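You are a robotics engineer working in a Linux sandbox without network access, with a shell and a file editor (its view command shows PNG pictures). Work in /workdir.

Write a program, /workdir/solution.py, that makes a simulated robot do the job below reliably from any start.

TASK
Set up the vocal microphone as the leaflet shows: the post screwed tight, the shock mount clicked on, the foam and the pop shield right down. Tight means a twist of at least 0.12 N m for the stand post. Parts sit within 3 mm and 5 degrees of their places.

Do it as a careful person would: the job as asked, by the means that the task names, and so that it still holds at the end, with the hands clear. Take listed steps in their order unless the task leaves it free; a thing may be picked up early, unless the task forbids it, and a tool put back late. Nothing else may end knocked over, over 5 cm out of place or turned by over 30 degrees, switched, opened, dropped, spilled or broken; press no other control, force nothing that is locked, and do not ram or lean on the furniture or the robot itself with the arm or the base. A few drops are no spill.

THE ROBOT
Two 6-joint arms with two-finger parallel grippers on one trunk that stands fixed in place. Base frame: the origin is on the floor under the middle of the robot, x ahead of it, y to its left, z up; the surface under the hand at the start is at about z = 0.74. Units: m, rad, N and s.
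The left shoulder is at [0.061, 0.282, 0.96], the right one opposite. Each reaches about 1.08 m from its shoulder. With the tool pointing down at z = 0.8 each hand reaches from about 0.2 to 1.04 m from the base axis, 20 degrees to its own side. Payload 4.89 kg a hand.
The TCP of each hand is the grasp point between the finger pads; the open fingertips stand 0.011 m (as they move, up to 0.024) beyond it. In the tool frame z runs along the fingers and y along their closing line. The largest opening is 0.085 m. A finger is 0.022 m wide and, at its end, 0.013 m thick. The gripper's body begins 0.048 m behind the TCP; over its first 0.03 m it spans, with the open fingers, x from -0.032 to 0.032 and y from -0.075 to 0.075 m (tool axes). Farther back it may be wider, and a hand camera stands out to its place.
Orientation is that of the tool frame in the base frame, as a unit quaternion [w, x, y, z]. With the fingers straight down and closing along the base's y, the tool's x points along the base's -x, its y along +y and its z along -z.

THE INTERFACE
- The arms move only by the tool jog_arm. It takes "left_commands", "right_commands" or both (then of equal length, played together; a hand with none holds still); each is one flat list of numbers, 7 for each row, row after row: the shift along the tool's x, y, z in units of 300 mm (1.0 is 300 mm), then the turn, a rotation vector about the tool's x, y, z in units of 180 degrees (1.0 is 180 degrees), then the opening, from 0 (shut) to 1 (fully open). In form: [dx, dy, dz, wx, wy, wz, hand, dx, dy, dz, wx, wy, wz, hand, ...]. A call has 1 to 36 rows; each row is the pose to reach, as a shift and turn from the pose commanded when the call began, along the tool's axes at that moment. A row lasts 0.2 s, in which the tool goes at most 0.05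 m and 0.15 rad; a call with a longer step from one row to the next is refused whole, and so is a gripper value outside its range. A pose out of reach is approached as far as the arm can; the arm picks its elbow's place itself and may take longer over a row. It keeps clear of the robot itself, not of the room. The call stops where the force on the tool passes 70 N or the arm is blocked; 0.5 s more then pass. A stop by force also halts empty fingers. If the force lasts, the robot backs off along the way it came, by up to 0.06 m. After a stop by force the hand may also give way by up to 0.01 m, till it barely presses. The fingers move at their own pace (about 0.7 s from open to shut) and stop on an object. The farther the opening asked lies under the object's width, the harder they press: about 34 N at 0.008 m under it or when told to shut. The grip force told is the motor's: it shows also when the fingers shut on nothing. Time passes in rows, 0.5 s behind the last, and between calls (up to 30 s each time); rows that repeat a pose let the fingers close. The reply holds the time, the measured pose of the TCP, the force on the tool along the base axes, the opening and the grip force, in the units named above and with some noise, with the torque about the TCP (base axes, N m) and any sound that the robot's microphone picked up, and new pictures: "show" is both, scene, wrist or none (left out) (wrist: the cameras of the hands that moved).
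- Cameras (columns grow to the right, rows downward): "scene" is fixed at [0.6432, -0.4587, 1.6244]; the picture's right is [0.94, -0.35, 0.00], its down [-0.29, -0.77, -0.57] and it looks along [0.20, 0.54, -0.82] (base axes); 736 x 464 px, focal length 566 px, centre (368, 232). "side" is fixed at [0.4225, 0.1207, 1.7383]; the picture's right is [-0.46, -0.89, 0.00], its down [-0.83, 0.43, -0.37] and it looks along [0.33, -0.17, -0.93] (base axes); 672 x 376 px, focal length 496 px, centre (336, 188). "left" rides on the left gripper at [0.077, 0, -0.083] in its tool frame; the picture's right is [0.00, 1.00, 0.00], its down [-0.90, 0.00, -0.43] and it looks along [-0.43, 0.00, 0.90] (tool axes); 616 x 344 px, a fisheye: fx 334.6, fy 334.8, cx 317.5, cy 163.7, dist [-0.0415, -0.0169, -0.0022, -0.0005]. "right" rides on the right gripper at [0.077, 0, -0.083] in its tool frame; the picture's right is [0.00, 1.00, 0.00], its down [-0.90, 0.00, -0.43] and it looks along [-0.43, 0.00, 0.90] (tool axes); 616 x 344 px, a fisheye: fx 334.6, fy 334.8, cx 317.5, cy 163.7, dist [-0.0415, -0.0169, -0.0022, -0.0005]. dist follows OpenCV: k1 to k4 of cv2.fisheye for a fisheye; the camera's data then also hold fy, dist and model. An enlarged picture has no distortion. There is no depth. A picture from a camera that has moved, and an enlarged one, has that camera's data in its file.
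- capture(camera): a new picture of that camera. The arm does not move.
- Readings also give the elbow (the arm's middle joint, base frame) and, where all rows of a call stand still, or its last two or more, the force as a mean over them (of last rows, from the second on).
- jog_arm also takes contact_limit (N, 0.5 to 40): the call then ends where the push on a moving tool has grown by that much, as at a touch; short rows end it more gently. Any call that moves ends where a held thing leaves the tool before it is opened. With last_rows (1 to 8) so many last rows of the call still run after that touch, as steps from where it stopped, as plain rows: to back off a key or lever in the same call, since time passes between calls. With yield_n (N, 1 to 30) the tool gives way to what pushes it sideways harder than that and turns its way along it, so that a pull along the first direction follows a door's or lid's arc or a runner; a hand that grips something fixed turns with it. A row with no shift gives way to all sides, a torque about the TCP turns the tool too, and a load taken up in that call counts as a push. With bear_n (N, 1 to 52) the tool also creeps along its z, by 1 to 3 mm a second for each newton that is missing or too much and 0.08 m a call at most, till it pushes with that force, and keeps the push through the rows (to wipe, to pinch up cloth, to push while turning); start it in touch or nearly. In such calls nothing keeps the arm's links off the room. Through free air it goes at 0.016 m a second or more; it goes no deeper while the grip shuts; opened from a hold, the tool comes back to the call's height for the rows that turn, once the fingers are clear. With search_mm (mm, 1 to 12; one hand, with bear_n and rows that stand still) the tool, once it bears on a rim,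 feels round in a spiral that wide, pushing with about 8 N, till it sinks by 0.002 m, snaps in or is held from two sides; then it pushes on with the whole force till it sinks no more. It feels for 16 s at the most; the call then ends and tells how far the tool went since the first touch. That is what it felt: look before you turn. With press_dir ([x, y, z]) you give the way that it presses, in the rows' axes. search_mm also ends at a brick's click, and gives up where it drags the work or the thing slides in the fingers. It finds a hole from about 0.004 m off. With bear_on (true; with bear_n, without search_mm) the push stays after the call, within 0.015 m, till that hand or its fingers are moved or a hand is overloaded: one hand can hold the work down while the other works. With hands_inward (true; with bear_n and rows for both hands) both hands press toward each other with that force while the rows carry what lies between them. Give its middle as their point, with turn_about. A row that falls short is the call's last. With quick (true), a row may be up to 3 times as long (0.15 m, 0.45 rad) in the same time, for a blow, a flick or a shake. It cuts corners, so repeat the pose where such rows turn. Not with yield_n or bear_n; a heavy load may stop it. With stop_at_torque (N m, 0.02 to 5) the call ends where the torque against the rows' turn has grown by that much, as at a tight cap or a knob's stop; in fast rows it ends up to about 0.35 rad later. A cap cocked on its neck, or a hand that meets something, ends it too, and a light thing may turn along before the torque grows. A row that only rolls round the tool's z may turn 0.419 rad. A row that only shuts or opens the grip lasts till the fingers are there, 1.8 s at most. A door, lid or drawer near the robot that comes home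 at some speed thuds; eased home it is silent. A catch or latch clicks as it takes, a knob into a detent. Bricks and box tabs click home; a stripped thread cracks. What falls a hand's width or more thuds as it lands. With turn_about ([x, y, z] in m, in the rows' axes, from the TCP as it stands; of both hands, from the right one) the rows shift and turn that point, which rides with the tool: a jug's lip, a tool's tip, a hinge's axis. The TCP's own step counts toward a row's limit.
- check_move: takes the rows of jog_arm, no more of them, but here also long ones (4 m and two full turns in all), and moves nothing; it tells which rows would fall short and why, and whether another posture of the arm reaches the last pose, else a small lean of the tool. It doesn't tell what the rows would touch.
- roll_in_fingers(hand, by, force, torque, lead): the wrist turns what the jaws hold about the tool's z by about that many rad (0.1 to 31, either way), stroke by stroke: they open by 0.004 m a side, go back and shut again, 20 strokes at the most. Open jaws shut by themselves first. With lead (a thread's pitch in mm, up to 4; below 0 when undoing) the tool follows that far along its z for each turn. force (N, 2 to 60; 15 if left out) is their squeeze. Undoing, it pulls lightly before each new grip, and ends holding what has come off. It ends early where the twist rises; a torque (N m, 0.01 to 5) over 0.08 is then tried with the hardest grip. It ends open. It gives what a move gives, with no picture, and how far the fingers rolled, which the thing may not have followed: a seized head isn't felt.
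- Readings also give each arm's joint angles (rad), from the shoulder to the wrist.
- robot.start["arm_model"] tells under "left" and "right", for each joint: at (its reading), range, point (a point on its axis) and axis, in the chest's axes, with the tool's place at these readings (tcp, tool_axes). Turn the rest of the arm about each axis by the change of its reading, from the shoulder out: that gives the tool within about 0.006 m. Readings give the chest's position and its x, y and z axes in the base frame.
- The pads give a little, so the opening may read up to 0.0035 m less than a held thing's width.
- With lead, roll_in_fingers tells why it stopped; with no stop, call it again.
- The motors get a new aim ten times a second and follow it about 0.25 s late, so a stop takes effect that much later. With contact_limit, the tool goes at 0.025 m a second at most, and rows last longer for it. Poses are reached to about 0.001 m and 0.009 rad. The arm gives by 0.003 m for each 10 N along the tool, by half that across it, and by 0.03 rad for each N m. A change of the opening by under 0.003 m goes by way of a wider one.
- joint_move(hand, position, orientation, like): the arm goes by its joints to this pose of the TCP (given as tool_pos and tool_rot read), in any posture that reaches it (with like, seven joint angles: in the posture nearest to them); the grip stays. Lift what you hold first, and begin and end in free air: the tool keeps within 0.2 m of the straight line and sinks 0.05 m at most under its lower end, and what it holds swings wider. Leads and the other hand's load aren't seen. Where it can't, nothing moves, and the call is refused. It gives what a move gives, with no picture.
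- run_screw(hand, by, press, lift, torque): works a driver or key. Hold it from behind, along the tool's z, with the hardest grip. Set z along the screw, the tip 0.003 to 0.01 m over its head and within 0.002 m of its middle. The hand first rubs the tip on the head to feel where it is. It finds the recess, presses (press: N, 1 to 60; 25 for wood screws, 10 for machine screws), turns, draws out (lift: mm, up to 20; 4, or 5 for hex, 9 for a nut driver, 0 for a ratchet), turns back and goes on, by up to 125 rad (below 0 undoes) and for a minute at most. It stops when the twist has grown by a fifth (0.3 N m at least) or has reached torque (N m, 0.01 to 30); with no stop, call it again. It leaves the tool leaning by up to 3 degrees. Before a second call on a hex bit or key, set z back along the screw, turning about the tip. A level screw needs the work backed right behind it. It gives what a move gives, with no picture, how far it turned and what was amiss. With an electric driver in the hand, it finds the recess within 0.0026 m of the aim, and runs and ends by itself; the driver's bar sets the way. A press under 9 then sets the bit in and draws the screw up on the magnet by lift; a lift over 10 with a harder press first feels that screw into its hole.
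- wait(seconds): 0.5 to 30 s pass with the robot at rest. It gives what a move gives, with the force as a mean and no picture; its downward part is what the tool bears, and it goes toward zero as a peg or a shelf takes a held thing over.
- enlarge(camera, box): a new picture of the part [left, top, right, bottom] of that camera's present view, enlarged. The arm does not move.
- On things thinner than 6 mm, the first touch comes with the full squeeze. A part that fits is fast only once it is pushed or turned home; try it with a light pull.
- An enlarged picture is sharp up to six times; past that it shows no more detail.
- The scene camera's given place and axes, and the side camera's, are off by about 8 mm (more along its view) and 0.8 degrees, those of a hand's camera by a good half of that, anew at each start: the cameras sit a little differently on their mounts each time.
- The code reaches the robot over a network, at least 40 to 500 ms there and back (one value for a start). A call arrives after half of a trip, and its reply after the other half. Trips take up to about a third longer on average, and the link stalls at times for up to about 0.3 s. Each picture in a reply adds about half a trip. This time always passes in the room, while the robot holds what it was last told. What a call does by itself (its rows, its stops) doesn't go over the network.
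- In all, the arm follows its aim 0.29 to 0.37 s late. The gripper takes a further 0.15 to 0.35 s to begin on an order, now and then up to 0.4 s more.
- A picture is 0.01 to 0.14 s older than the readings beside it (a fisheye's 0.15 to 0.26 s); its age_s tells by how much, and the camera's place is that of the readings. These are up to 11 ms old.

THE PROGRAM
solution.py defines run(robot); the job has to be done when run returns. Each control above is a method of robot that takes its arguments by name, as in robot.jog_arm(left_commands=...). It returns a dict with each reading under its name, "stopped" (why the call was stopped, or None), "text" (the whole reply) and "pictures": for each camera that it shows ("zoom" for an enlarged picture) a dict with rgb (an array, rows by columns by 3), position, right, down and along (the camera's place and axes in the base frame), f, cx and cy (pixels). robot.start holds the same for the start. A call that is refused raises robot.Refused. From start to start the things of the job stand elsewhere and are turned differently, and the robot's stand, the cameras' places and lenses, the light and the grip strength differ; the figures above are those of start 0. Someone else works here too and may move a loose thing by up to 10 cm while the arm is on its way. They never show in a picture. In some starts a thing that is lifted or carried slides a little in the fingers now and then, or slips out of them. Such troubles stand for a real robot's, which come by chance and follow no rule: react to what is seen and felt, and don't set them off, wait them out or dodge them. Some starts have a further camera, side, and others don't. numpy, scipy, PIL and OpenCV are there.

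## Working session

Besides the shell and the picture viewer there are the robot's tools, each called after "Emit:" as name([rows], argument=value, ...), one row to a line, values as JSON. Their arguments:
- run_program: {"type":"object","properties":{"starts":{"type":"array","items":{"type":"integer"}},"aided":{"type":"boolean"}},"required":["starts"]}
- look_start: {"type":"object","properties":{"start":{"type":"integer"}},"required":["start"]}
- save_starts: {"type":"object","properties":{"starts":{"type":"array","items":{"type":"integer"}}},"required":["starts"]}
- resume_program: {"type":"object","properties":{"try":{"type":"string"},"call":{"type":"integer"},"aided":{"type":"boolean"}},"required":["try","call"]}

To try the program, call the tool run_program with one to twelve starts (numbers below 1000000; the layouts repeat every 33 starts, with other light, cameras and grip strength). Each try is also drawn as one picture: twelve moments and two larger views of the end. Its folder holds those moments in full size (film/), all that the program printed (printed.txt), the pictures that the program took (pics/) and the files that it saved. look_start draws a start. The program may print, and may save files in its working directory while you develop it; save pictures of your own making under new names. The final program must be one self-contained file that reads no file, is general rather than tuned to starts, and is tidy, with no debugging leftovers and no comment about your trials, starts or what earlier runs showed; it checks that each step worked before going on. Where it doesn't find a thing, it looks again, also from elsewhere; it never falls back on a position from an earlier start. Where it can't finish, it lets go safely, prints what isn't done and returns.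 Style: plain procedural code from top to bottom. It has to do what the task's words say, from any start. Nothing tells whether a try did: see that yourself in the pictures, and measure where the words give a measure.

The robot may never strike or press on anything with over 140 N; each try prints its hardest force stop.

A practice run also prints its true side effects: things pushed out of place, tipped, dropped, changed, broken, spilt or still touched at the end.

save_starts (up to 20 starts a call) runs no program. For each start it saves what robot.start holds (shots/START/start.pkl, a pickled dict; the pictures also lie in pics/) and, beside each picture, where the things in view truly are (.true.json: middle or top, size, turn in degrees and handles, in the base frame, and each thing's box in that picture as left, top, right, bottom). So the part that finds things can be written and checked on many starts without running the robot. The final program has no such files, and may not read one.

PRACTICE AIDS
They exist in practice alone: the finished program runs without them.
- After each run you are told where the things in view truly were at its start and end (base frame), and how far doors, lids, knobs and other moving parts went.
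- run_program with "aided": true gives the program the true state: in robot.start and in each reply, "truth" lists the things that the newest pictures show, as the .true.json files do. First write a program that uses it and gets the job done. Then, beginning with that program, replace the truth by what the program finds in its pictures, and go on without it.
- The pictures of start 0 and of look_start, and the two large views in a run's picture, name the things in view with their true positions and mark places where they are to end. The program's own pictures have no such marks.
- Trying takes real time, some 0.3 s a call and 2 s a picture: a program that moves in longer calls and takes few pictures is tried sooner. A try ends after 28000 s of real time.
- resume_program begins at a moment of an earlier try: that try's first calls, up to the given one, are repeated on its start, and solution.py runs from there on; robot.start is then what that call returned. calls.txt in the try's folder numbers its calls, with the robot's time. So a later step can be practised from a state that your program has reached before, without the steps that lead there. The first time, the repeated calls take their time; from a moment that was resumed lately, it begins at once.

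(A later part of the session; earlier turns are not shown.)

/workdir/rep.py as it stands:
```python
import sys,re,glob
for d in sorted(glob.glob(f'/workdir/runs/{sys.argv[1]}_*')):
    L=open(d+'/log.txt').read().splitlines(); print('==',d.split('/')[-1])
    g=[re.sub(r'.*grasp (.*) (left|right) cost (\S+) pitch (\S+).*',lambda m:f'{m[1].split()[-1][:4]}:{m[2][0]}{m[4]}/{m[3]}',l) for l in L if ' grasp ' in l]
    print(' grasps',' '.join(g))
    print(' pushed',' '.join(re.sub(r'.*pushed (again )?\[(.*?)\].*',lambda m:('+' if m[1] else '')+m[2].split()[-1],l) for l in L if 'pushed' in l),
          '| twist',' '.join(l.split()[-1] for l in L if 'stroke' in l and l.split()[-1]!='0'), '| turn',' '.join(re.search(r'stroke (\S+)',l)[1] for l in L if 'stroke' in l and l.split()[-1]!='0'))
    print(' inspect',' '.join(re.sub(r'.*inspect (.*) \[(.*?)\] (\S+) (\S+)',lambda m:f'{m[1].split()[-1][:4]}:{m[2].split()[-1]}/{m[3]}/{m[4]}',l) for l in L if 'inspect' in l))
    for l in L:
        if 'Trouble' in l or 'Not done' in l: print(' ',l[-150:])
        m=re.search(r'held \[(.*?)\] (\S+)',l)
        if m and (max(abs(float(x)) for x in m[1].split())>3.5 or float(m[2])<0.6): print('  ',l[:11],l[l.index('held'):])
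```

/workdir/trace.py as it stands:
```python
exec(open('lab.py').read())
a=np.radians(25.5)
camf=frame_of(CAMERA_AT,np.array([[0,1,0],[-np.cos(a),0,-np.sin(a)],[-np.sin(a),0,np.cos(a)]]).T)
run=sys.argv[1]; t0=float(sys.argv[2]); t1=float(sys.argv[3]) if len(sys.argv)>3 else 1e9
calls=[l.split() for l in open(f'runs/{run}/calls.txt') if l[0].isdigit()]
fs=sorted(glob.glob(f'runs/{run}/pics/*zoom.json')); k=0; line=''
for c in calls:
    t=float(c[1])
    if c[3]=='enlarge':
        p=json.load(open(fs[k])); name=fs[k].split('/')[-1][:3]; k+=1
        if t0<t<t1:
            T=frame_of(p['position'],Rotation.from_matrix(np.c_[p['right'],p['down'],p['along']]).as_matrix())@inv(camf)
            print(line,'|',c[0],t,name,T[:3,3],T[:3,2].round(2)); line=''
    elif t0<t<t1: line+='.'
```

Emit:
run_program(starts=[208734,203756,473229,372614,846534,921521])

```text
start 208734: the program ran to its end; ended at 576 s after 228 calls; force stops 0; side effects: none; picture: runs/062_start208734/film.png
truly, at the start (base frame, m): round stand base middle [0.65, 0.121, 0.769], turned -95.0 degrees; vocal microphone middle [0.812, -0.209, 0.802], turned 3.0 degrees; foam windscreen middle [0.778, 0.016, 0.786], turned -147.0 degrees; pop shield middle [0.814, 0.139, 0.864], turned -95.0 degrees; stand post middle [0.619, -0.185, 0.778], turned 157.0 degrees; shock mount middle [0.701, -0.208, 0.766], turned 123.0 degrees; synthesiser tuning knob middle [0.725, -0.337, 0.803], turned to -0.0 degrees (shut -135.0, open 135.0); synthesiser speed knob middle [0.725, -0.409, 0.803], turned to -0.0 degrees (shut -135.0, open 135.0); synthesiser brightness knob middle [0.725, -0.481, 0.803], turned to -0.0 degrees (shut -135.0, open 135.0); desk synthesiser middle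 [0.673, -0.445, 0.769], turned -90.0 degrees; synthesiser loudness knob middle [0.725, -0.553, 0.803], turned to -0.0 degrees (shut -135.0, open 135.0); purple patch plug middle [0.826, -0.357, 0.746], turned -90.0 degrees; purple patch plug middle [0.826, -0.323, 0.746], turned -90.0 degrees; yellow patch plug middle [0.826, -0.393, 0.746], turned -90.0 degrees; blue patch plug middle [0.826, -0.287, 0.746], turned -90.0 degrees; yellow patch plug middle [0.826, -0.427, 0.746], turned -90.0 degrees
truly, at the end (base frame, m): round stand base middle [0.652, 0.12, 0.769], turned -96.0 degrees; vocal microphone middle [0.652, 0.12, 0.92], turned 43.0 degrees; foam windscreen middle [0.652, 0.119, 0.962], turned -140.0 degrees; pop shield middle [0.657, 0.176, 0.88], turned -96.0 degrees; stand post middle [0.652, 0.12, 0.811], turned -166.0 degrees; shock mount middle [0.652, 0.12, 0.859], turned 169.0 degrees
truly, parts that move: synthesiser tuning knob turns from -135 (shut) to 135 (open) degrees: -0 at the start, -0 to -0 on the way, -0 at the end; synthesiser speed knob turns from -135 (shut) to 135 (open) degrees: -0 at the start, -0 to -0 on the way, -0 at the end; synthesiser brightness knob turns from -135 (shut) to 135 (open) degrees: -0 at the start, -0 to -0 on the way, -0 at the end; synthesiser loudness knob turns from -135 (shut) to 135 (open) degrees: -0 at the start, -0 to -0 on the way, -0 at the end
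real 583 s

start 203756: the program ran to its end; ended at 893 s after 313 calls; force stops 0; side effects: none; picture: runs/062_start203756/film.png
truly, at the start (base frame, m): round stand base middle [0.838, 0.029, 0.769], turned 178.0 degrees; vocal microphone middle [0.959, -0.156, 0.814], turned -34.0 degrees; foam windscreen middle [0.88, -0.209, 0.774], turned 179.0 degrees; pop shield middle [0.894, 0.159, 0.864], turned -91.0 degrees; stand post middle [0.702, -0.215, 0.778], turned -164.0 degrees; shock mount middle [0.785, -0.146, 0.778], turned -55.0 degrees; synthesiser tuning knob middle [0.825, -0.337, 0.803], turned to -0.0 degrees (shut -135.0, open 135.0); synthesiser speed knob middle [0.825, -0.409, 0.803], turned to -0.0 degrees (shut -135.0, open 135.0); desk synthesiser middle [0.773, -0.445, 0.769], turned -90.0 degrees; synthesiser brightness knob middle [0.825, -0.481, 0.803], turned to -0.0 degrees (shut -135.0, open 135.0); synthesiser loudness knob middle [0.825, -0.553, 0.803], turned to -0.0 degrees (shut -135.0, open 135.0); purple patch plug middle [0.926, -0.323, 0.746], turned -90.0 degrees; purple patch plug middle [0.926, -0.357, 0.746], turned -90.0 degrees; blue patch plug middle [0.926, -0.287, 0.746], turned -90.0 degrees; yellow patch plug middle [0.926, -0.393, 0.746], turned -90.0 degrees; blue patch plug middle [0.926, -0.253, 0.746], turned -90.0 degrees
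truly, at the end (base frame, m): round stand base middle [0.84, 0.029, 0.769], turned 178.0 degrees; vocal microphone middle [0.839, 0.028, 0.92], turned -28.0 degrees; foam windscreen middle [0.84, 0.027, 0.962], turned -74.0 degrees; pop shield middle [0.899, 0.026, 0.88], turned 178.0 degrees; stand post middle [0.84, 0.029, 0.811], turned -41.0 degrees; shock mount middle [0.84, 0.029, 0.859], turned 63.0 degrees
truly, parts that move: synthesiser tuning knob turns from -135 (shut) to 135 (open) degrees: -0 at the start, -0 to -0 on the way, -0 at the end; synthesiser speed knob turns from -135 (shut) to 135 (open) degrees: -0 at the start, -0 to -0 on the way, -0 at the end; synthesiser brightness knob turns from -135 (shut) to 135 (open) degrees: -0 at the start, -0 to -0 on the way, -0 at the end; synthesiser loudness knob turns from -135 (shut) to 135 (open) degrees: -0 at the start, -0 to -0 on the way, -0 at the end
Trouble: the left hand falls short of its goal: stopped in row 3 (left hand): the force on the tool changed by as much as was asked; the com
Trouble: the post is not seen well in the fingers
Trouble: the left hand falls short of its goal: stopped in row 3 (left hand): the force on the tool changed by as much as was asked; the com
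real 866 s

start 473229: the program ran to its end; ended at 523 s after 226 calls; force stops 0; side effects: none; picture: runs/062_start473229/film.png
truly, at the start (base frame, m): round stand base middle [0.65, 0.121, 0.769], turned -95.0 degrees; vocal microphone middle [0.812, -0.209, 0.802], turned 3.0 degrees; foam windscreen middle [0.778, 0.016, 0.786], turned -147.0 degrees; pop shield middle [0.814, 0.139, 0.864], turned -95.0 degrees; stand post middle [0.619, -0.185, 0.778], turned 157.0 degrees; shock mount middle [0.701, -0.208, 0.766], turned 123.0 degrees; synthesiser tuning knob middle [0.725, -0.337, 0.803], turned to -0.0 degrees (shut -135.0, open 135.0); synthesiser speed knob middle [0.725, -0.409, 0.803], turned to -0.0 degrees (shut -135.0, open 135.0); desk synthesiser middle [0.673, -0.445, 0.769], turned -90.0 degrees; synthesiser brightness knob middle [0.725, -0.481, 0.803], turned to -0.0 degrees (shut -135.0, open 135.0); blue patch plug middle [0.826, -0.253, 0.746], turned -90.0 degrees; blue patch plug middle [0.826, -0.287, 0.746], turned -90.0 degrees; purple patch plug middle [0.826, -0.323, 0.746], turned -90.0 degrees; microphone work board middle [0.742, -0.002, 0.757], turned -95.0 degrees; purple patch plug middle [0.826, -0.357, 0.746], turned -90.0 degrees
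truly, at the end (base frame, m): round stand base middle [0.65, 0.12, 0.769], turned -96.0 degrees; vocal microphone middle [0.65, 0.12, 0.92], turned 42.0 degrees; foam windscreen middle [0.65, 0.119, 0.962], turned -139.0 degrees; pop shield middle [0.656, 0.177, 0.88], turned -96.0 degrees; stand post middle [0.65, 0.12, 0.811], turned -154.0 degrees; shock mount middle [0.65, 0.12, 0.859], turned 72.0 degrees
truly, parts that move: synthesiser tuning knob turns from -135 (shut) to 135 (open) degrees: -0 at the start, -0 to -0 on the way, -0 at the end; synthesiser speed knob turns from -135 (shut) to 135 (open) degrees: -0 at the start, -0 to -0 on the way, -0 at the end; synthesiser brightness knob turns from -135 (shut) to 135 (open) degrees: -0 at the start, -0 to -0 on the way, -0 at the end
real 581 s

start 372614: the program ran to its end; ended at 660 s after 254 calls; force stops 0; side effects: none; picture: runs/062_start372614/film.png
truly, at the start (base frame, m): round stand base middle [0.817, -0.013, 0.769], turned -2.0 degrees; vocal microphone middle [0.965, -0.202, 0.797], turned -164.0 degrees; foam windscreen middle [0.778, 0.197, 0.774], turned 15.0 degrees; pop shield middle [0.79, 0.105, 0.864], turned -89.0 degrees; stand post middle [0.69, -0.244, 0.778], turned 30.0 degrees; shock mount middle [0.758, -0.249, 0.766], turned 139.0 degrees; synthesiser tuning knob middle [0.725, -0.387, 0.803], turned to -0.0 degrees (shut -135.0, open 135.0); microphone work board middle [0.731, -0.043, 0.757], turned -89.0 degrees; synthesiser speed knob middle [0.725, -0.459, 0.803], turned to -0.0 degrees (shut -135.0, open 135.0)
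truly, at the end (base frame, m): round stand base middle [0.816, -0.012, 0.769], turned -2.0 degrees; vocal microphone middle [0.816, -0.012, 0.92], turned -156.0 degrees; foam windscreen middle [0.816, -0.012, 0.962], turned 65.0 degrees; pop shield middle [0.761, -0.011, 0.88], turned 178.0 degrees; stand post middle [0.816, -0.012, 0.811], turned 35.0 degrees; shock mount middle [0.816, -0.012, 0.859], turned -103.0 degrees
truly, parts that move: synthesiser tuning knob turns from -135 (shut) to 135 (open) degrees: -0 at the start, -0 to -0 on the way, -0 at the end; synthesiser speed knob turns from -135 (shut) to 135 (open) degrees: -0 at the start, -0 to -0 on the way, -0 at the end; synthesiser brightness knob turns from -135 (shut) to 135 (open) degrees: -0 at the start, -0 to -0 on the way, -0 at the end
Trouble: the shock mount is no longer where it was
real 722 s

start 846534: the program ran to its end; ended at 563 s after 218 calls; force stops 0; side effects: none; picture: runs/062_start846534/film.png
truly, at the start (base frame, m): round stand base middle [0.636, 0.094, 0.769], turned 79.0 degrees; vocal microphone middle [0.891, -0.032, 0.814], turned 152.0 degrees; foam windscreen middle [0.887, 0.119, 0.786], turned -143.0 degrees; pop shield middle [0.788, 0.188, 0.864], turned -86.0 degrees; stand post middle [0.671, -0.213, 0.778], turned -51.0 degrees; shock mount middle [0.708, -0.112, 0.778], turned -21.0 degrees; synthesiser tuning knob middle [0.725, -0.337, 0.803], turned to -0.0 degrees (shut -135.0, open 135.0); synthesiser speed knob middle [0.725, -0.409, 0.803], turned to -0.0 degrees (shut -135.0, open 135.0); red t-shirt middle [0.687, 0.671, 0.774]; microphone work board middle [0.74, 0.037, 0.757], turned -86.0 degrees; blue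 patch plug middle [0.826, -0.253, 0.746], turned -90.0 degrees; desk synthesiser middle [0.673, -0.445, 0.769], turned -90.0 degrees; blue patch plug middle [0.826, -0.287, 0.746], turned -90.0 degrees; purple patch plug middle [0.826, -0.323, 0.746], turned -90.0 degrees; synthesiser brightness knob middle [0.725, -0.481, 0.803], turned to -0.0 degrees (shut -135.0, open 135.0); shirt basket middle [0.79, 0.695, 0.77], turned -90.0 degrees
truly, at the end (base frame, m): round stand base middle [0.636, 0.094, 0.769], turned 78.0 degrees; vocal microphone middle [0.636, 0.095, 0.92], turned 171.0 degrees; foam windscreen middle [0.636, 0.095, 0.962], turned -152.0 degrees; pop shield middle [0.624, 0.037, 0.88], turned -102.0 degrees; stand post middle [0.636, 0.094, 0.811], turned -144.0 degrees; shock mount middle [0.636, 0.094, 0.859], turned 40.0 degrees
truly, parts that move: synthesiser tuning knob turns from -135 (shut) to 135 (open) degrees: -0 at the start, -0 to -0 on the way, -0 at the end; synthesiser speed knob turns from -135 (shut) to 135 (open) degrees: -0 at the start, -0 to -0 on the way, -0 at the end; synthesiser brightness knob turns from -135 (shut) to 135 (open) degrees: -0 at the start, -0 to -0 on the way, -0 at the end
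real 577 s

start 921521: the program ran to its end; ended at 562 s after 218 calls; force stops 0; side effects: none; picture: runs/062_start921521/film.png
truly, at the start (base frame, m): round stand base middle [0.659, 0.053, 0.769], turned 93.0 degrees; vocal microphone middle [0.891, 0.06, 0.814], turned -172.0 degrees; foam windscreen middle [0.918, -0.101, 0.78], turned -102.0 degrees; pop shield middle [0.85, 0.251, 0.864], turned -90.0 degrees; stand post middle [0.614, -0.098, 0.778], turned -23.0 degrees; shock mount middle [0.701, -0.09, 0.766], turned 143.0 degrees; synthesiser tuning knob middle [0.775, -0.237, 0.803], turned to -0.0 degrees (shut -135.0, open 135.0); synthesiser speed knob middle [0.775, -0.309, 0.803], turned to -0.0 degrees (shut -135.0, open 135.0); desk synthesiser middle [0.723, -0.345, 0.769], turned -90.0 degrees; synthesiser brightness knob middle [0.775, -0.381, 0.803], turned to -0.0 degrees (shut -135.0, open 135.0); synthesiser loudness knob middle [0.775, -0.453, 0.803], turned to -0.0 degrees (shut -135.0, open 135.0); microphone work board middle [0.79, 0.105, 0.757], turned -90.0 degrees; purple patch plug middle [0.876, -0.257, 0.746], turned -90.0 degrees; purple patch plug middle [0.876, -0.223, 0.746], turned -90.0 degrees; yellow patch plug middle [0.876, -0.293, 0.746], turned -90.0 degrees; blue patch plug middle [0.876, -0.187, 0.746], turned -90.0 degrees
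truly, at the end (base frame, m): round stand base middle [0.66, 0.052, 0.769], turned 93.0 degrees; vocal microphone middle [0.661, 0.052, 0.92], turned 145.0 degrees; foam windscreen middle [0.661, 0.053, 0.962], turned -55.0 degrees; pop shield middle [0.663, -0.003, 0.88], turned -88.0 degrees; stand post middle [0.66, 0.052, 0.811], turned 75.0 degrees; shock mount middle [0.66, 0.052, 0.859], turned 176.0 degrees
truly, parts that move: synthesiser tuning knob turns from -135 (shut) to 135 (open) degrees: -0 at the start, -0 to -0 on the way, -0 at the end; synthesiser speed knob turns from -135 (shut) to 135 (open) degrees: -0 at the start, -0 to -0 on the way, -0 at the end; synthesiser brightness knob turns from -135 (shut) to 135 (open) degrees: -0 at the start, -0 to -0 on the way, -0 at the end; synthesiser loudness knob turns from -135 (shut) to 135 (open) degrees: -0 at the start, -0 to -0 on the way, -0 at the end
real 586 s
```

```bash
cd /workdir && python rep.py 062 | cut -c1-220; cut -c1-190 runs/062_start203756/log.txt | grep -av found | sed -n '/grasp post/,/The post is on/p' | head -40;  cut -c1-190 runs/062_start203756/log.txt | grep -av found | grep -a -B8 "falls short" | tail -10
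```

```text
== 062_start203756
 grasps post:l0/3.94 post:l0/3.09 moun:r15/1.48 micr:r30/0.82 foam:r15/1.57 shie:l45/5.7
 pushed 6.3 -0.3 0.3 -0. 0.2 | twist 0.177 | turn 22.1
 inspect post:5.2/0.0/0.83 post:0.5/0.2/0.83 moun:-0.3/0.2/0.88 micr:-0.1/0.2/0.92 foam:-0.2/0.3/0.96 shie:-0.1/0.8/0.86
   [ 206  131] held [-6.7  0.1  2.1] 0.41 107 off [ 4.6  0.2 48.7] 4.7
   row 3 (left hand): the force on the tool changed by as much as was asked; the commanded pose now lies on the row's line, as far along as the tool got
  [ 277  202]  stack [-0.7 -0.   0. ] 0.83 451 held [  0.4  -0.3 -27.2] 0.35 159 [ 278  202] Trouble: the post is not seen well in the fingers
   [ 277  202] held [  0.4  -0.3 -27.2] 0.35 159 [ 278  202] Trouble: the post is not seen well in the fingers
   [ 349  274] held [  0.3   8.8 -24.7] 0.57 77 off [-2.1 -9.4 28.4] 4.3
   row 3 (left hand): the force on the tool changed by as much as was asked; the commanded pose now lies on the row's line, as far along as the tool got
   [ 478  425] held [ -0.5   0.2 -22. ] 0.88 101 off [-0.  -0.5 24.6] 0.6
   [ 764  770] held [-0.1  0.6  5.6] 0.94 127 off [-1.  -1.  97.7] 7.4
== 062_start208734
 grasps post:l0/4.32 moun:r0/2.32 micr:r0/0.29 foam:r0/0.49 shie:l0/3.57
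 pushed 5.8 0.4 -0.1 -0. -0.2 | twist 0.187 | turn 22.4
 inspect post:5./0.2/0.83 post:-0./0.1/0.83 moun:0.3/0.2/0.85 micr:-0.4/0.4/0.86 foam:0.2/0.4/0.93 shie:-0.5/0.1/0.86
   [ 202  128] held [  2.4  -1.9 -26.6] 0.86 112 off [ 0.9  1.5 20. ] 2.5
   [ 385  350] held [ 1.1  1.5 -0.5] 0.58 170 off [ 0.7  1.6 52.4] 0.7
   [ 440  409] held [  2.3   2.4 -31.2] 0.8 293 off [ 0.   2.7 34.5] 0.3
   [ 546  534] held [-0.2 -0.3 -4.3] 0.78 172 off [ 1.4 -5.9 50.2] 0.5
== 062_start372614
 grasps post:r0/4.4 moun:r15/1.75 moun:r15/0.88 micr:r60/4.56 foam:l15/0.91 shie:l15/4.1
 pushed 5.9 0.1 0.5 -0.2 3.1 +1.8 | twist 0.178 | turn 22.6
 inspect post:4.9/0.1/0.85 post:-0.1/0.2/0.88 moun:-0.1/0.3/0.86 micr:0.3/1.0/0.78 foam:0.3/0.5/0.93 shie:-0.2/1.1/0.9
  [ 392  298] Trouble: the shock mount is no longer where it was
== 062_start473229
 grasps post:l0/4.32 moun:r0/2.16 micr:r0/0.29 foam:r0/0.45 shie:l0/3.84
 pushed 6.3 0.5 -0.3 -0.1 1.7 +1.1 | twist 0.183 | turn 22.2
 inspect post:5.3/0.1/0.8 post:0./0.2/0.82 moun:0.5/0.3/0.83 micr:-0.3/0.2/0.81 foam:-0./0.5/0.94 shie:0.1/0.1/0.83
   [ 214  118] held [-0.3 -0.4 -0.8] 0.49 60 off [ 4.1  1.  49.1] 0.6
== 062_start846534
 grasps post:r0/1.94 moun:l0/0.95 micr:r15/0.58 foam:r30/2.21 shie:l0/3.6
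 pushed 6.4 -0.4 0.2 0.1 0.3 | twist 0.175 | turn 23.0
 inspect post:5.9/0.3/0.86 post:0.2/0.1/0.8 moun:-0.2/0.2/0.86 micr:0.1/0.3/0.87 foam:0.1/0.2/0.93 shie:-0.3/1.2/0.87 shie:-0.3/0.9/0.9
   [ 512  489] held [-3.6  1.9 -2.8] 0.82 222 off [ 2.1  2.4 50.1] 1.0
== 062_start921521
 grasps post:l0/3.35 moun:r0/1.75 micr:l15/0.77 foam:r15/1.47 shie:l0/3.85
 pushed 6.2 -0.3 -0. -0. -0.2 | twist 0.198 | turn 22.0
 inspect post:5.1/0.1/0.85 post:-0.1/0.1/0.81 moun:0.2/0.2/0.85 micr:-0.2/0.3/0.89 foam:-0./0.2/0.95 shie:-0.6/0.7/0.88
[ 170   68] grasp post left cost 3.94 pitch 0 [ 0.  0. 46.] 36
[ 186  108] close post [ 0.   0.2 -0. ] 0.77 89
   reach [-1.3  0.6 -0.9] [ 3.  2. -4.]
   reach2 [ 0.3 -0.6 -0.8]
[ 206  131]  stack [-0.3  0.4  0. ] 0.83 351 held [-6.7  0.1  2.1] 0.41 107 off [ 4.6  0.2 48.7] 4.7
   reach [-8.5  0.6 31.7] [  4. -63.  -2.]
[ 208  134] Trouble: the left hand falls short of its goal: stopped in row 3 (left hand): the force on the tool changed by as much as was asked; the commanded pose now lies on the row's line
[ 277  202]  stack [-0.7 -0.   0. ] 0.83 451 held [  0.4  -0.3 -27.2] 0.35 159 [ 278  202] Trouble: the post is not seen well in the fingers
[ 349  274]  stack [-0.7 -0.2  0. ] 0.66 449 held [  0.3   8.8 -24.7] 0.57 77 off [-2.1 -9.4 28.4] 4.3
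   reach [ 2.  11.1 10.3] [ 4. 65. -0.]
[ 352  278] Trouble: the left hand falls short of its goal: stopped in row 3 (left hand): the force on the tool changed by as much as was asked; the commanded pose now lies on the row's line
[ 450  382] grasp post left cost 3.09 pitch 0 [ 0.  0. 46.] 36
[ 460  406] close post [ 0.2 -0.1 -0. ] 0.83 89
   reach [-0.8  0.  -0.3] [ 4. -1. -1.]
[ 478  425]  stack [-0.4  0.3  0. ] 0.87 354 held [ -0.5   0.2 -22. ] 0.88 101 off [-0.  -0.5 24.6] 0.6
   reach [-0.3 -0.2 -0.1] [ 2. -1.  0.]
[ 484  429]  stack [0.  0.3 0. ] 0.91 323 held [0.2 0.4 0.4] 0.82 100 off [ 0.1  0.3 17.2] 0.2
   reach [-0.1 -0.2 -0.1] [ 1. -1.  0.]
[ 488  434] pushed [0.5 0.2 6.3] [0.6, -0.2, 0.3] 0 stopped in row 7 (le
[ 502  449]  stack [-0.5 -0.3  0. ] 0.93 403 inspect post [-0.1  0.   5.2] 0.0 0.83
[ 511  465]  stack [ 0.6 -0.1  0. ] 0.96 161    reach [-0.1  0.9 -0.8] [-2. -8. -3.]
   reach2 [ 0.4  0.2 -0.1]
[ 514  472] screw left -2.5 3.1 5.2
[ 527  485]  stroke 4.2 [-12.4, 1.8, 3.2] 0.0216 0
[ 539  501]  stroke 8.4 [-2.7, -0.1, 0.6] 0.0217 0
[ 552  517]  stroke 12.6 [-2.3, -1.2, -0.3] 0.022 0
[ 567  533]  stroke 16.8 [-2.3, -0.7, 3.5] 0.0214 0
[ 581  550]  stroke 21.0 [-4.1, 0.2, -0.3] 0.0215 0
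[ 607  577] twists [0.11, 0.1, 0.1, 0.09, 0.12, 0.17, 0.16, 0.19, 0.16, 0.2, 0.13, 0.16, 0.2, 0.21]
[ 607  577]  stroke 22.1 [1.7, -2.3, -0.2] 0.0216 0.177
[ 620  590]  stack [1.8 0.2 0. ] 0.76 326 inspect post [ 0.1 -0.1  0.5] 0.2 0.83
[ 621  590] The post is on.
[ 186  108] close post [ 0.   0.2 -0. ] 0.77 89
   reach [-1.3  0.6 -0.9] [ 3.  2. -4.]
   reach2 [ 0.3 -0.6 -0.8]
[ 206  131]  stack [-0.3  0.4  0. ] 0.83 351 held [-6.7  0.1  2.1] 0.41 107 off [ 4.6  0.2 48.7] 4.7
   reach [-8.5  0.6 31.7] [  4. -63.  -2.]
[ 208  134] Trouble: the left hand falls short of its goal: stopped in row 3 (left hand): the force on the tool changed by as much as was asked; the commanded pose now lies on the row's line
[ 277  202]  stack [-0.7 -0.   0. ] 0.83 451 held [  0.4  -0.3 -27.2] 0.35 159 [ 278  202] Trouble: the post is not seen well in the fingers
[ 349  274]  stack [-0.7 -0.2  0. ] 0.66 449 held [  0.3   8.8 -24.7] 0.57 77 off [-2.1 -9.4 28.4] 4.3
   reach [ 2.  11.1 10.3] [ 4. 65. -0.]
[ 352  278] Trouble: the left hand falls short of its goal: stopped in row 3 (left hand): the force on the tool changed by as much as was asked; the commanded pose now lies on the row's line
```

```bash
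cd /workdir && cat src/e_fit.py; grep -n "parking_pose\|HOVER\|MEETING" src/*.py | cut -c1-150; python trace.py 062_start203756 125 280 | grep -v "1\.0[789]\|1\.1"
```

```text
# ---------------------------------------------------------------- fitting a shape to pictures

def share_of(fitting):
    return fitting[1]


def clear_edges(view, shape, others, spacing):
    """The shape's edge points and normals that lie in the picture with nothing in front."""
    eye = view.frame[:3, 3]
    middles = np.array([to_world(piece.frame, piece.middle) for piece in shape])
    if not in_picture(view, project(view, middles), -0.3 * view.focal).any():
        return np.zeros((0, 3)), np.zeros((0, 3))
    points, normals = visible_edges(shape, eye, spacing)
    clear = in_picture(view, project(view, points), 8)
    clear[clear] = ray_gap(view.blockers + others, points[clear], eye, 3 * MM) > 1.5 * MM
    return points[clear], normals[clear]


def edge_offsets(view, points, normals, reach):
    """How far along each normal the picture shows an edge, and how plain (0 to 1) that edge is."""
    sight = points - view.frame[:3, 3]
    pixel = norm(sight, axis=1).mean() / view.focal
    step = max(0.6 * pixel, reach / 12)
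    count = int(reach / step) + 5
    offsets = np.arange(-count, count + 1) * step
    aside = np.cross(normals, unit(sight)) * max(1.5 * pixel, 0.4 * MM)
    line = points[:, None] + normals[:, None] * offsets[:, None]
    strips = sample(view.tone, project(view, line + aside[:, None] * np.array([-1, 0, 1])[:, None, None, None]))
    slopes = norm(ndimage.gaussian_filter1d(strips.mean(0), 1.2, axis=1, order=1, mode='nearest'), axis=2)
    drift = ndimage.gaussian_filter1d(norm(strips[2] - strips[0], axis=2), 1.2, axis=1, mode='nearest')
    place, height = best_peaks(slopes, np.exp(-(offsets[1:-1] / reach) ** 2))
    drift = drift[np.arange(len(place)), np.round(place).astype(int)]
    return offsets[0] + place * step, height ** 2 / (height ** 2 + (0.25 * drift) ** 2 + 0.02 ** 2)


def fit(views, shape, pose, others, pivot, spread, reach):
    """Moves a shape until its edges lie on those of the pictures. It may stray from its first
    pose by about spread (three shifts, three turns) along the axes of the pivot frame.
    Returns the pose, the share of its edges that the pictures confirm, and their number."""
    x, start, spread = np.zeros(6), pose, np.array(spread)
    for rounds, stage in enumerate(np.geomspace(reach, 1.2 * MM, 7)):
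        if rounds % 3 == 0:
            edges = [(view, *clear_edges(view, placed(shape, pose), others, 3 * MM)) for view in views]
            edges = [(view, to_local(pose, p), n @ pose[:3, :3]) for view, p, n in edges if len(p) > 5]
        if not edges:
            return start, 0.0, 0
        rows, errors, weights, slack = [], [], [], []
        for view, points, normals in edges:
            points, normals = to_world(pose, points), normals @ pose[:3, :3].T
            error, weight = edge_offsets(view, points, normals, stage)
            normals = normals @ pivot[:3, :3]
            rows.append(np.c_[normals, np.cross(to_local(pivot, points), normals)])
            errors.append(error)
            weights.append(weight)
            slack.append(np.full(len(error), 0.5 * MM + 0.5 * norm(pose[:3, 3] - view.frame[:3, 3]) / view.focal))
        rows, errors, weights, slack = map(np.concatenate, (rows, errors, weights, slack))
        step = np.zeros(6)
        for scale in stage / np.array([1.5, 3, 3]):
            weighted = rows.T * weights / (1 + ((errors - rows @ step) / scale) ** 2) ** 2 / (1.5 * MM) ** 2
            step = np.linalg.solve(weighted @ rows + np.diag(spread ** -2), weighted @ errors - x / spread ** 2)
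        x = x + step
        pose = pivot @ motion(x[:3], x[3:]) @ inv(pivot) @ start
    return pose, np.mean(weights * (np.abs(errors - rows @ step) < slack)), len(errors)
src/h_move.py:124:def parking_pose(hand):
src/h_move.py:144:    detours = [[]] + overs + [[first, joints_for(hand, parking_pose(hand)), last] for first, last in overs]
src/h_move.py:167:    if apart(tool_of(cell, hand), parking_pose(hand)) > 0.02:
src/h_move.py:168:        path = plan_path(cell, hand, parking_pose(hand))
src/h_move.py:170:            travel(cell, OTHER[hand], parking_pose(OTHER[hand]))
src/h_move.py:171:        travel(cell, hand, parking_pose(hand), path)
src/j_grasp.py:4:RELEASE_ROOM, APPROACH, HOVER = 0.011, 0.07, 0.035
src/j_grasp.py:59:    return best_placing(cell, around, hand, places, part.depth + HOVER, grasp, width)
src/j_grasp.py:210:MEETING_POINT = np.array([0.5, 0.0, 1.15])
src/j_grasp.py:217:        pose = frame_of(MEETING_POINT, axes) @ frame_of(-sum(tools.values())[:3, 3] / 2)
src/j_grasp.py:262:    measure_held(cell, hand, [look(cell, side, MEETING_POINT, 0.11) for side in SIDE])
src/k_mate.py:86:    travel(cell, hand, raised(place, part.depth + HOVER) @ inv(held.pose))
src/m_run.py:28:        elif cell.opening[hand] < FULL_OPENING and apart(tool, parking_pose(hand)) > 0.02:
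.. | 42 130.9 055 [0.844 0.03  0.867] [ 0.01  0.   -1.  ]
 | 43 131.4 056 [ 0.787 -0.147  0.892] [ 0.22  0.83 -0.51]
.... | 65 202.7 086 [0.845 0.04  0.871] [ 0.   -0.08 -1.  ]
 | 66 203.2 087 [0.727 0.001 0.876] [ 0.83  0.23 -0.5 ]
.... | 87 274.7 112 [0.844 0.04  0.87 ] [ 0.   -0.08 -1.  ]
 | 88 275.1 113 [0.727 0.056 0.876] [ 0.83 -0.23 -0.51]
```

```bash
cd /workdir && grep -n -A32 "^def scan" src/f_search.py; python - <<'EOF'
from PIL import Image
d='runs/062_start203756/pics/'
W=Image.new('RGB',(1440,720))
for k,(a,b) in enumerate([(55,56),(86,87),(112,113)]):
    W.paste(Image.open(d+'%03d_zoom.png'%a).resize((360,360)),(k*480,0)); W.paste(Image.open(d+'%03d_zoom.png'%b).resize((360,360)),(k*480,360))
W.save('v/a.png')
EOF
```

```text
114:def scan(views, shape, pose, others, pivot, ranges, spread):
115-    """Fits a shape that may have shifted along the pivot frame's x and z and swung about its y,
116-    each within its range."""
117-    lever = norm(to_local(pivot, surface_points(placed(shape, pose))), axis=1).max()
118-    xs, zs, swings = (np.linspace(low, high, int((high - low) / step) + 1)
119-                      for (low, high), step in zip(ranges, (1.5 * MM, 1.5 * MM, 2 * MM / lever)))
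120-    shifts, scores = lattice(xs, [0], zs)[:, 0, :, None] @ pivot[:3, :3].T, np.zeros((len(swings), len(xs), len(zs)))
121-    for view in views:
122-        points, normals = clear_edges(view, placed(shape, pose), others, 4 * MM)
123-        ends, edges = to_local(pivot, np.array([points, points + MM * normals])), view.edges[2]
124-        for k, swing in enumerate(swings if len(points) > 5 else []):
125-            points, tips = to_world(pivot @ motion(turn=(0, swing, 0)), ends)
126-            way = edge_way(*(project(view, tips) - project(view, points)).T)
127-            pixels = np.clip(project(view, points + shifts) + 1.5, 0, np.array(edges.shape[:0:-1]) - 1).astype(int)
128-            scores[k] += edges[way, pixels[..., 1], pixels[..., 0]].mean(-1)
129-    peaks = np.argwhere(scores == ndimage.maximum_filter(scores, 3))
130-    best = fit(views, shape, pose, others, pivot, spread, 4 * MM)
131-    for k, i, j in peaks[np.argsort(-scores[tuple(peaks.T)])[:3]]:
132-        start = pivot @ motion((xs[i], 0, zs[j]), (0, swings[k], 0)) @ inv(pivot) @ pose
133-        found = fit(views, shape, start, others, pivot, spread, 3 * MM)
134-        if found[1] > best[1] + 0.02:
135-            best = found
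136-    return best
137-
138-
139-def settle(cell, views, part, pose, others, reach):
140-    """Fits a loose part; one that stands about upright on the ground is set quite upright."""
141-    others = others + placed([block((0, 0, -7), np.r_[2 * BOARD_HALF / MM, 10])], cell.board)
142-    pivot = pose @ frame_of(to_world(part.shape[0].frame, part.shape[0].middle))
143-    pose, share, count = fit(views, part.shape, pose, others, pivot, FREE, reach)
144-    foot, corners = np.r_[pose[:2, 3], ground_at(cell, pose[:3, 3])], corners_of(placed(part.shape, pose))
145-    sunk = ground_at(cell, corners).min() - corners[:, 2].min()
146-    if part is not SHIELD and tilt_of(pose) < 4 * DEGREE and abs(pose[2, 3] - foot[2]) < 3 * MM:
```

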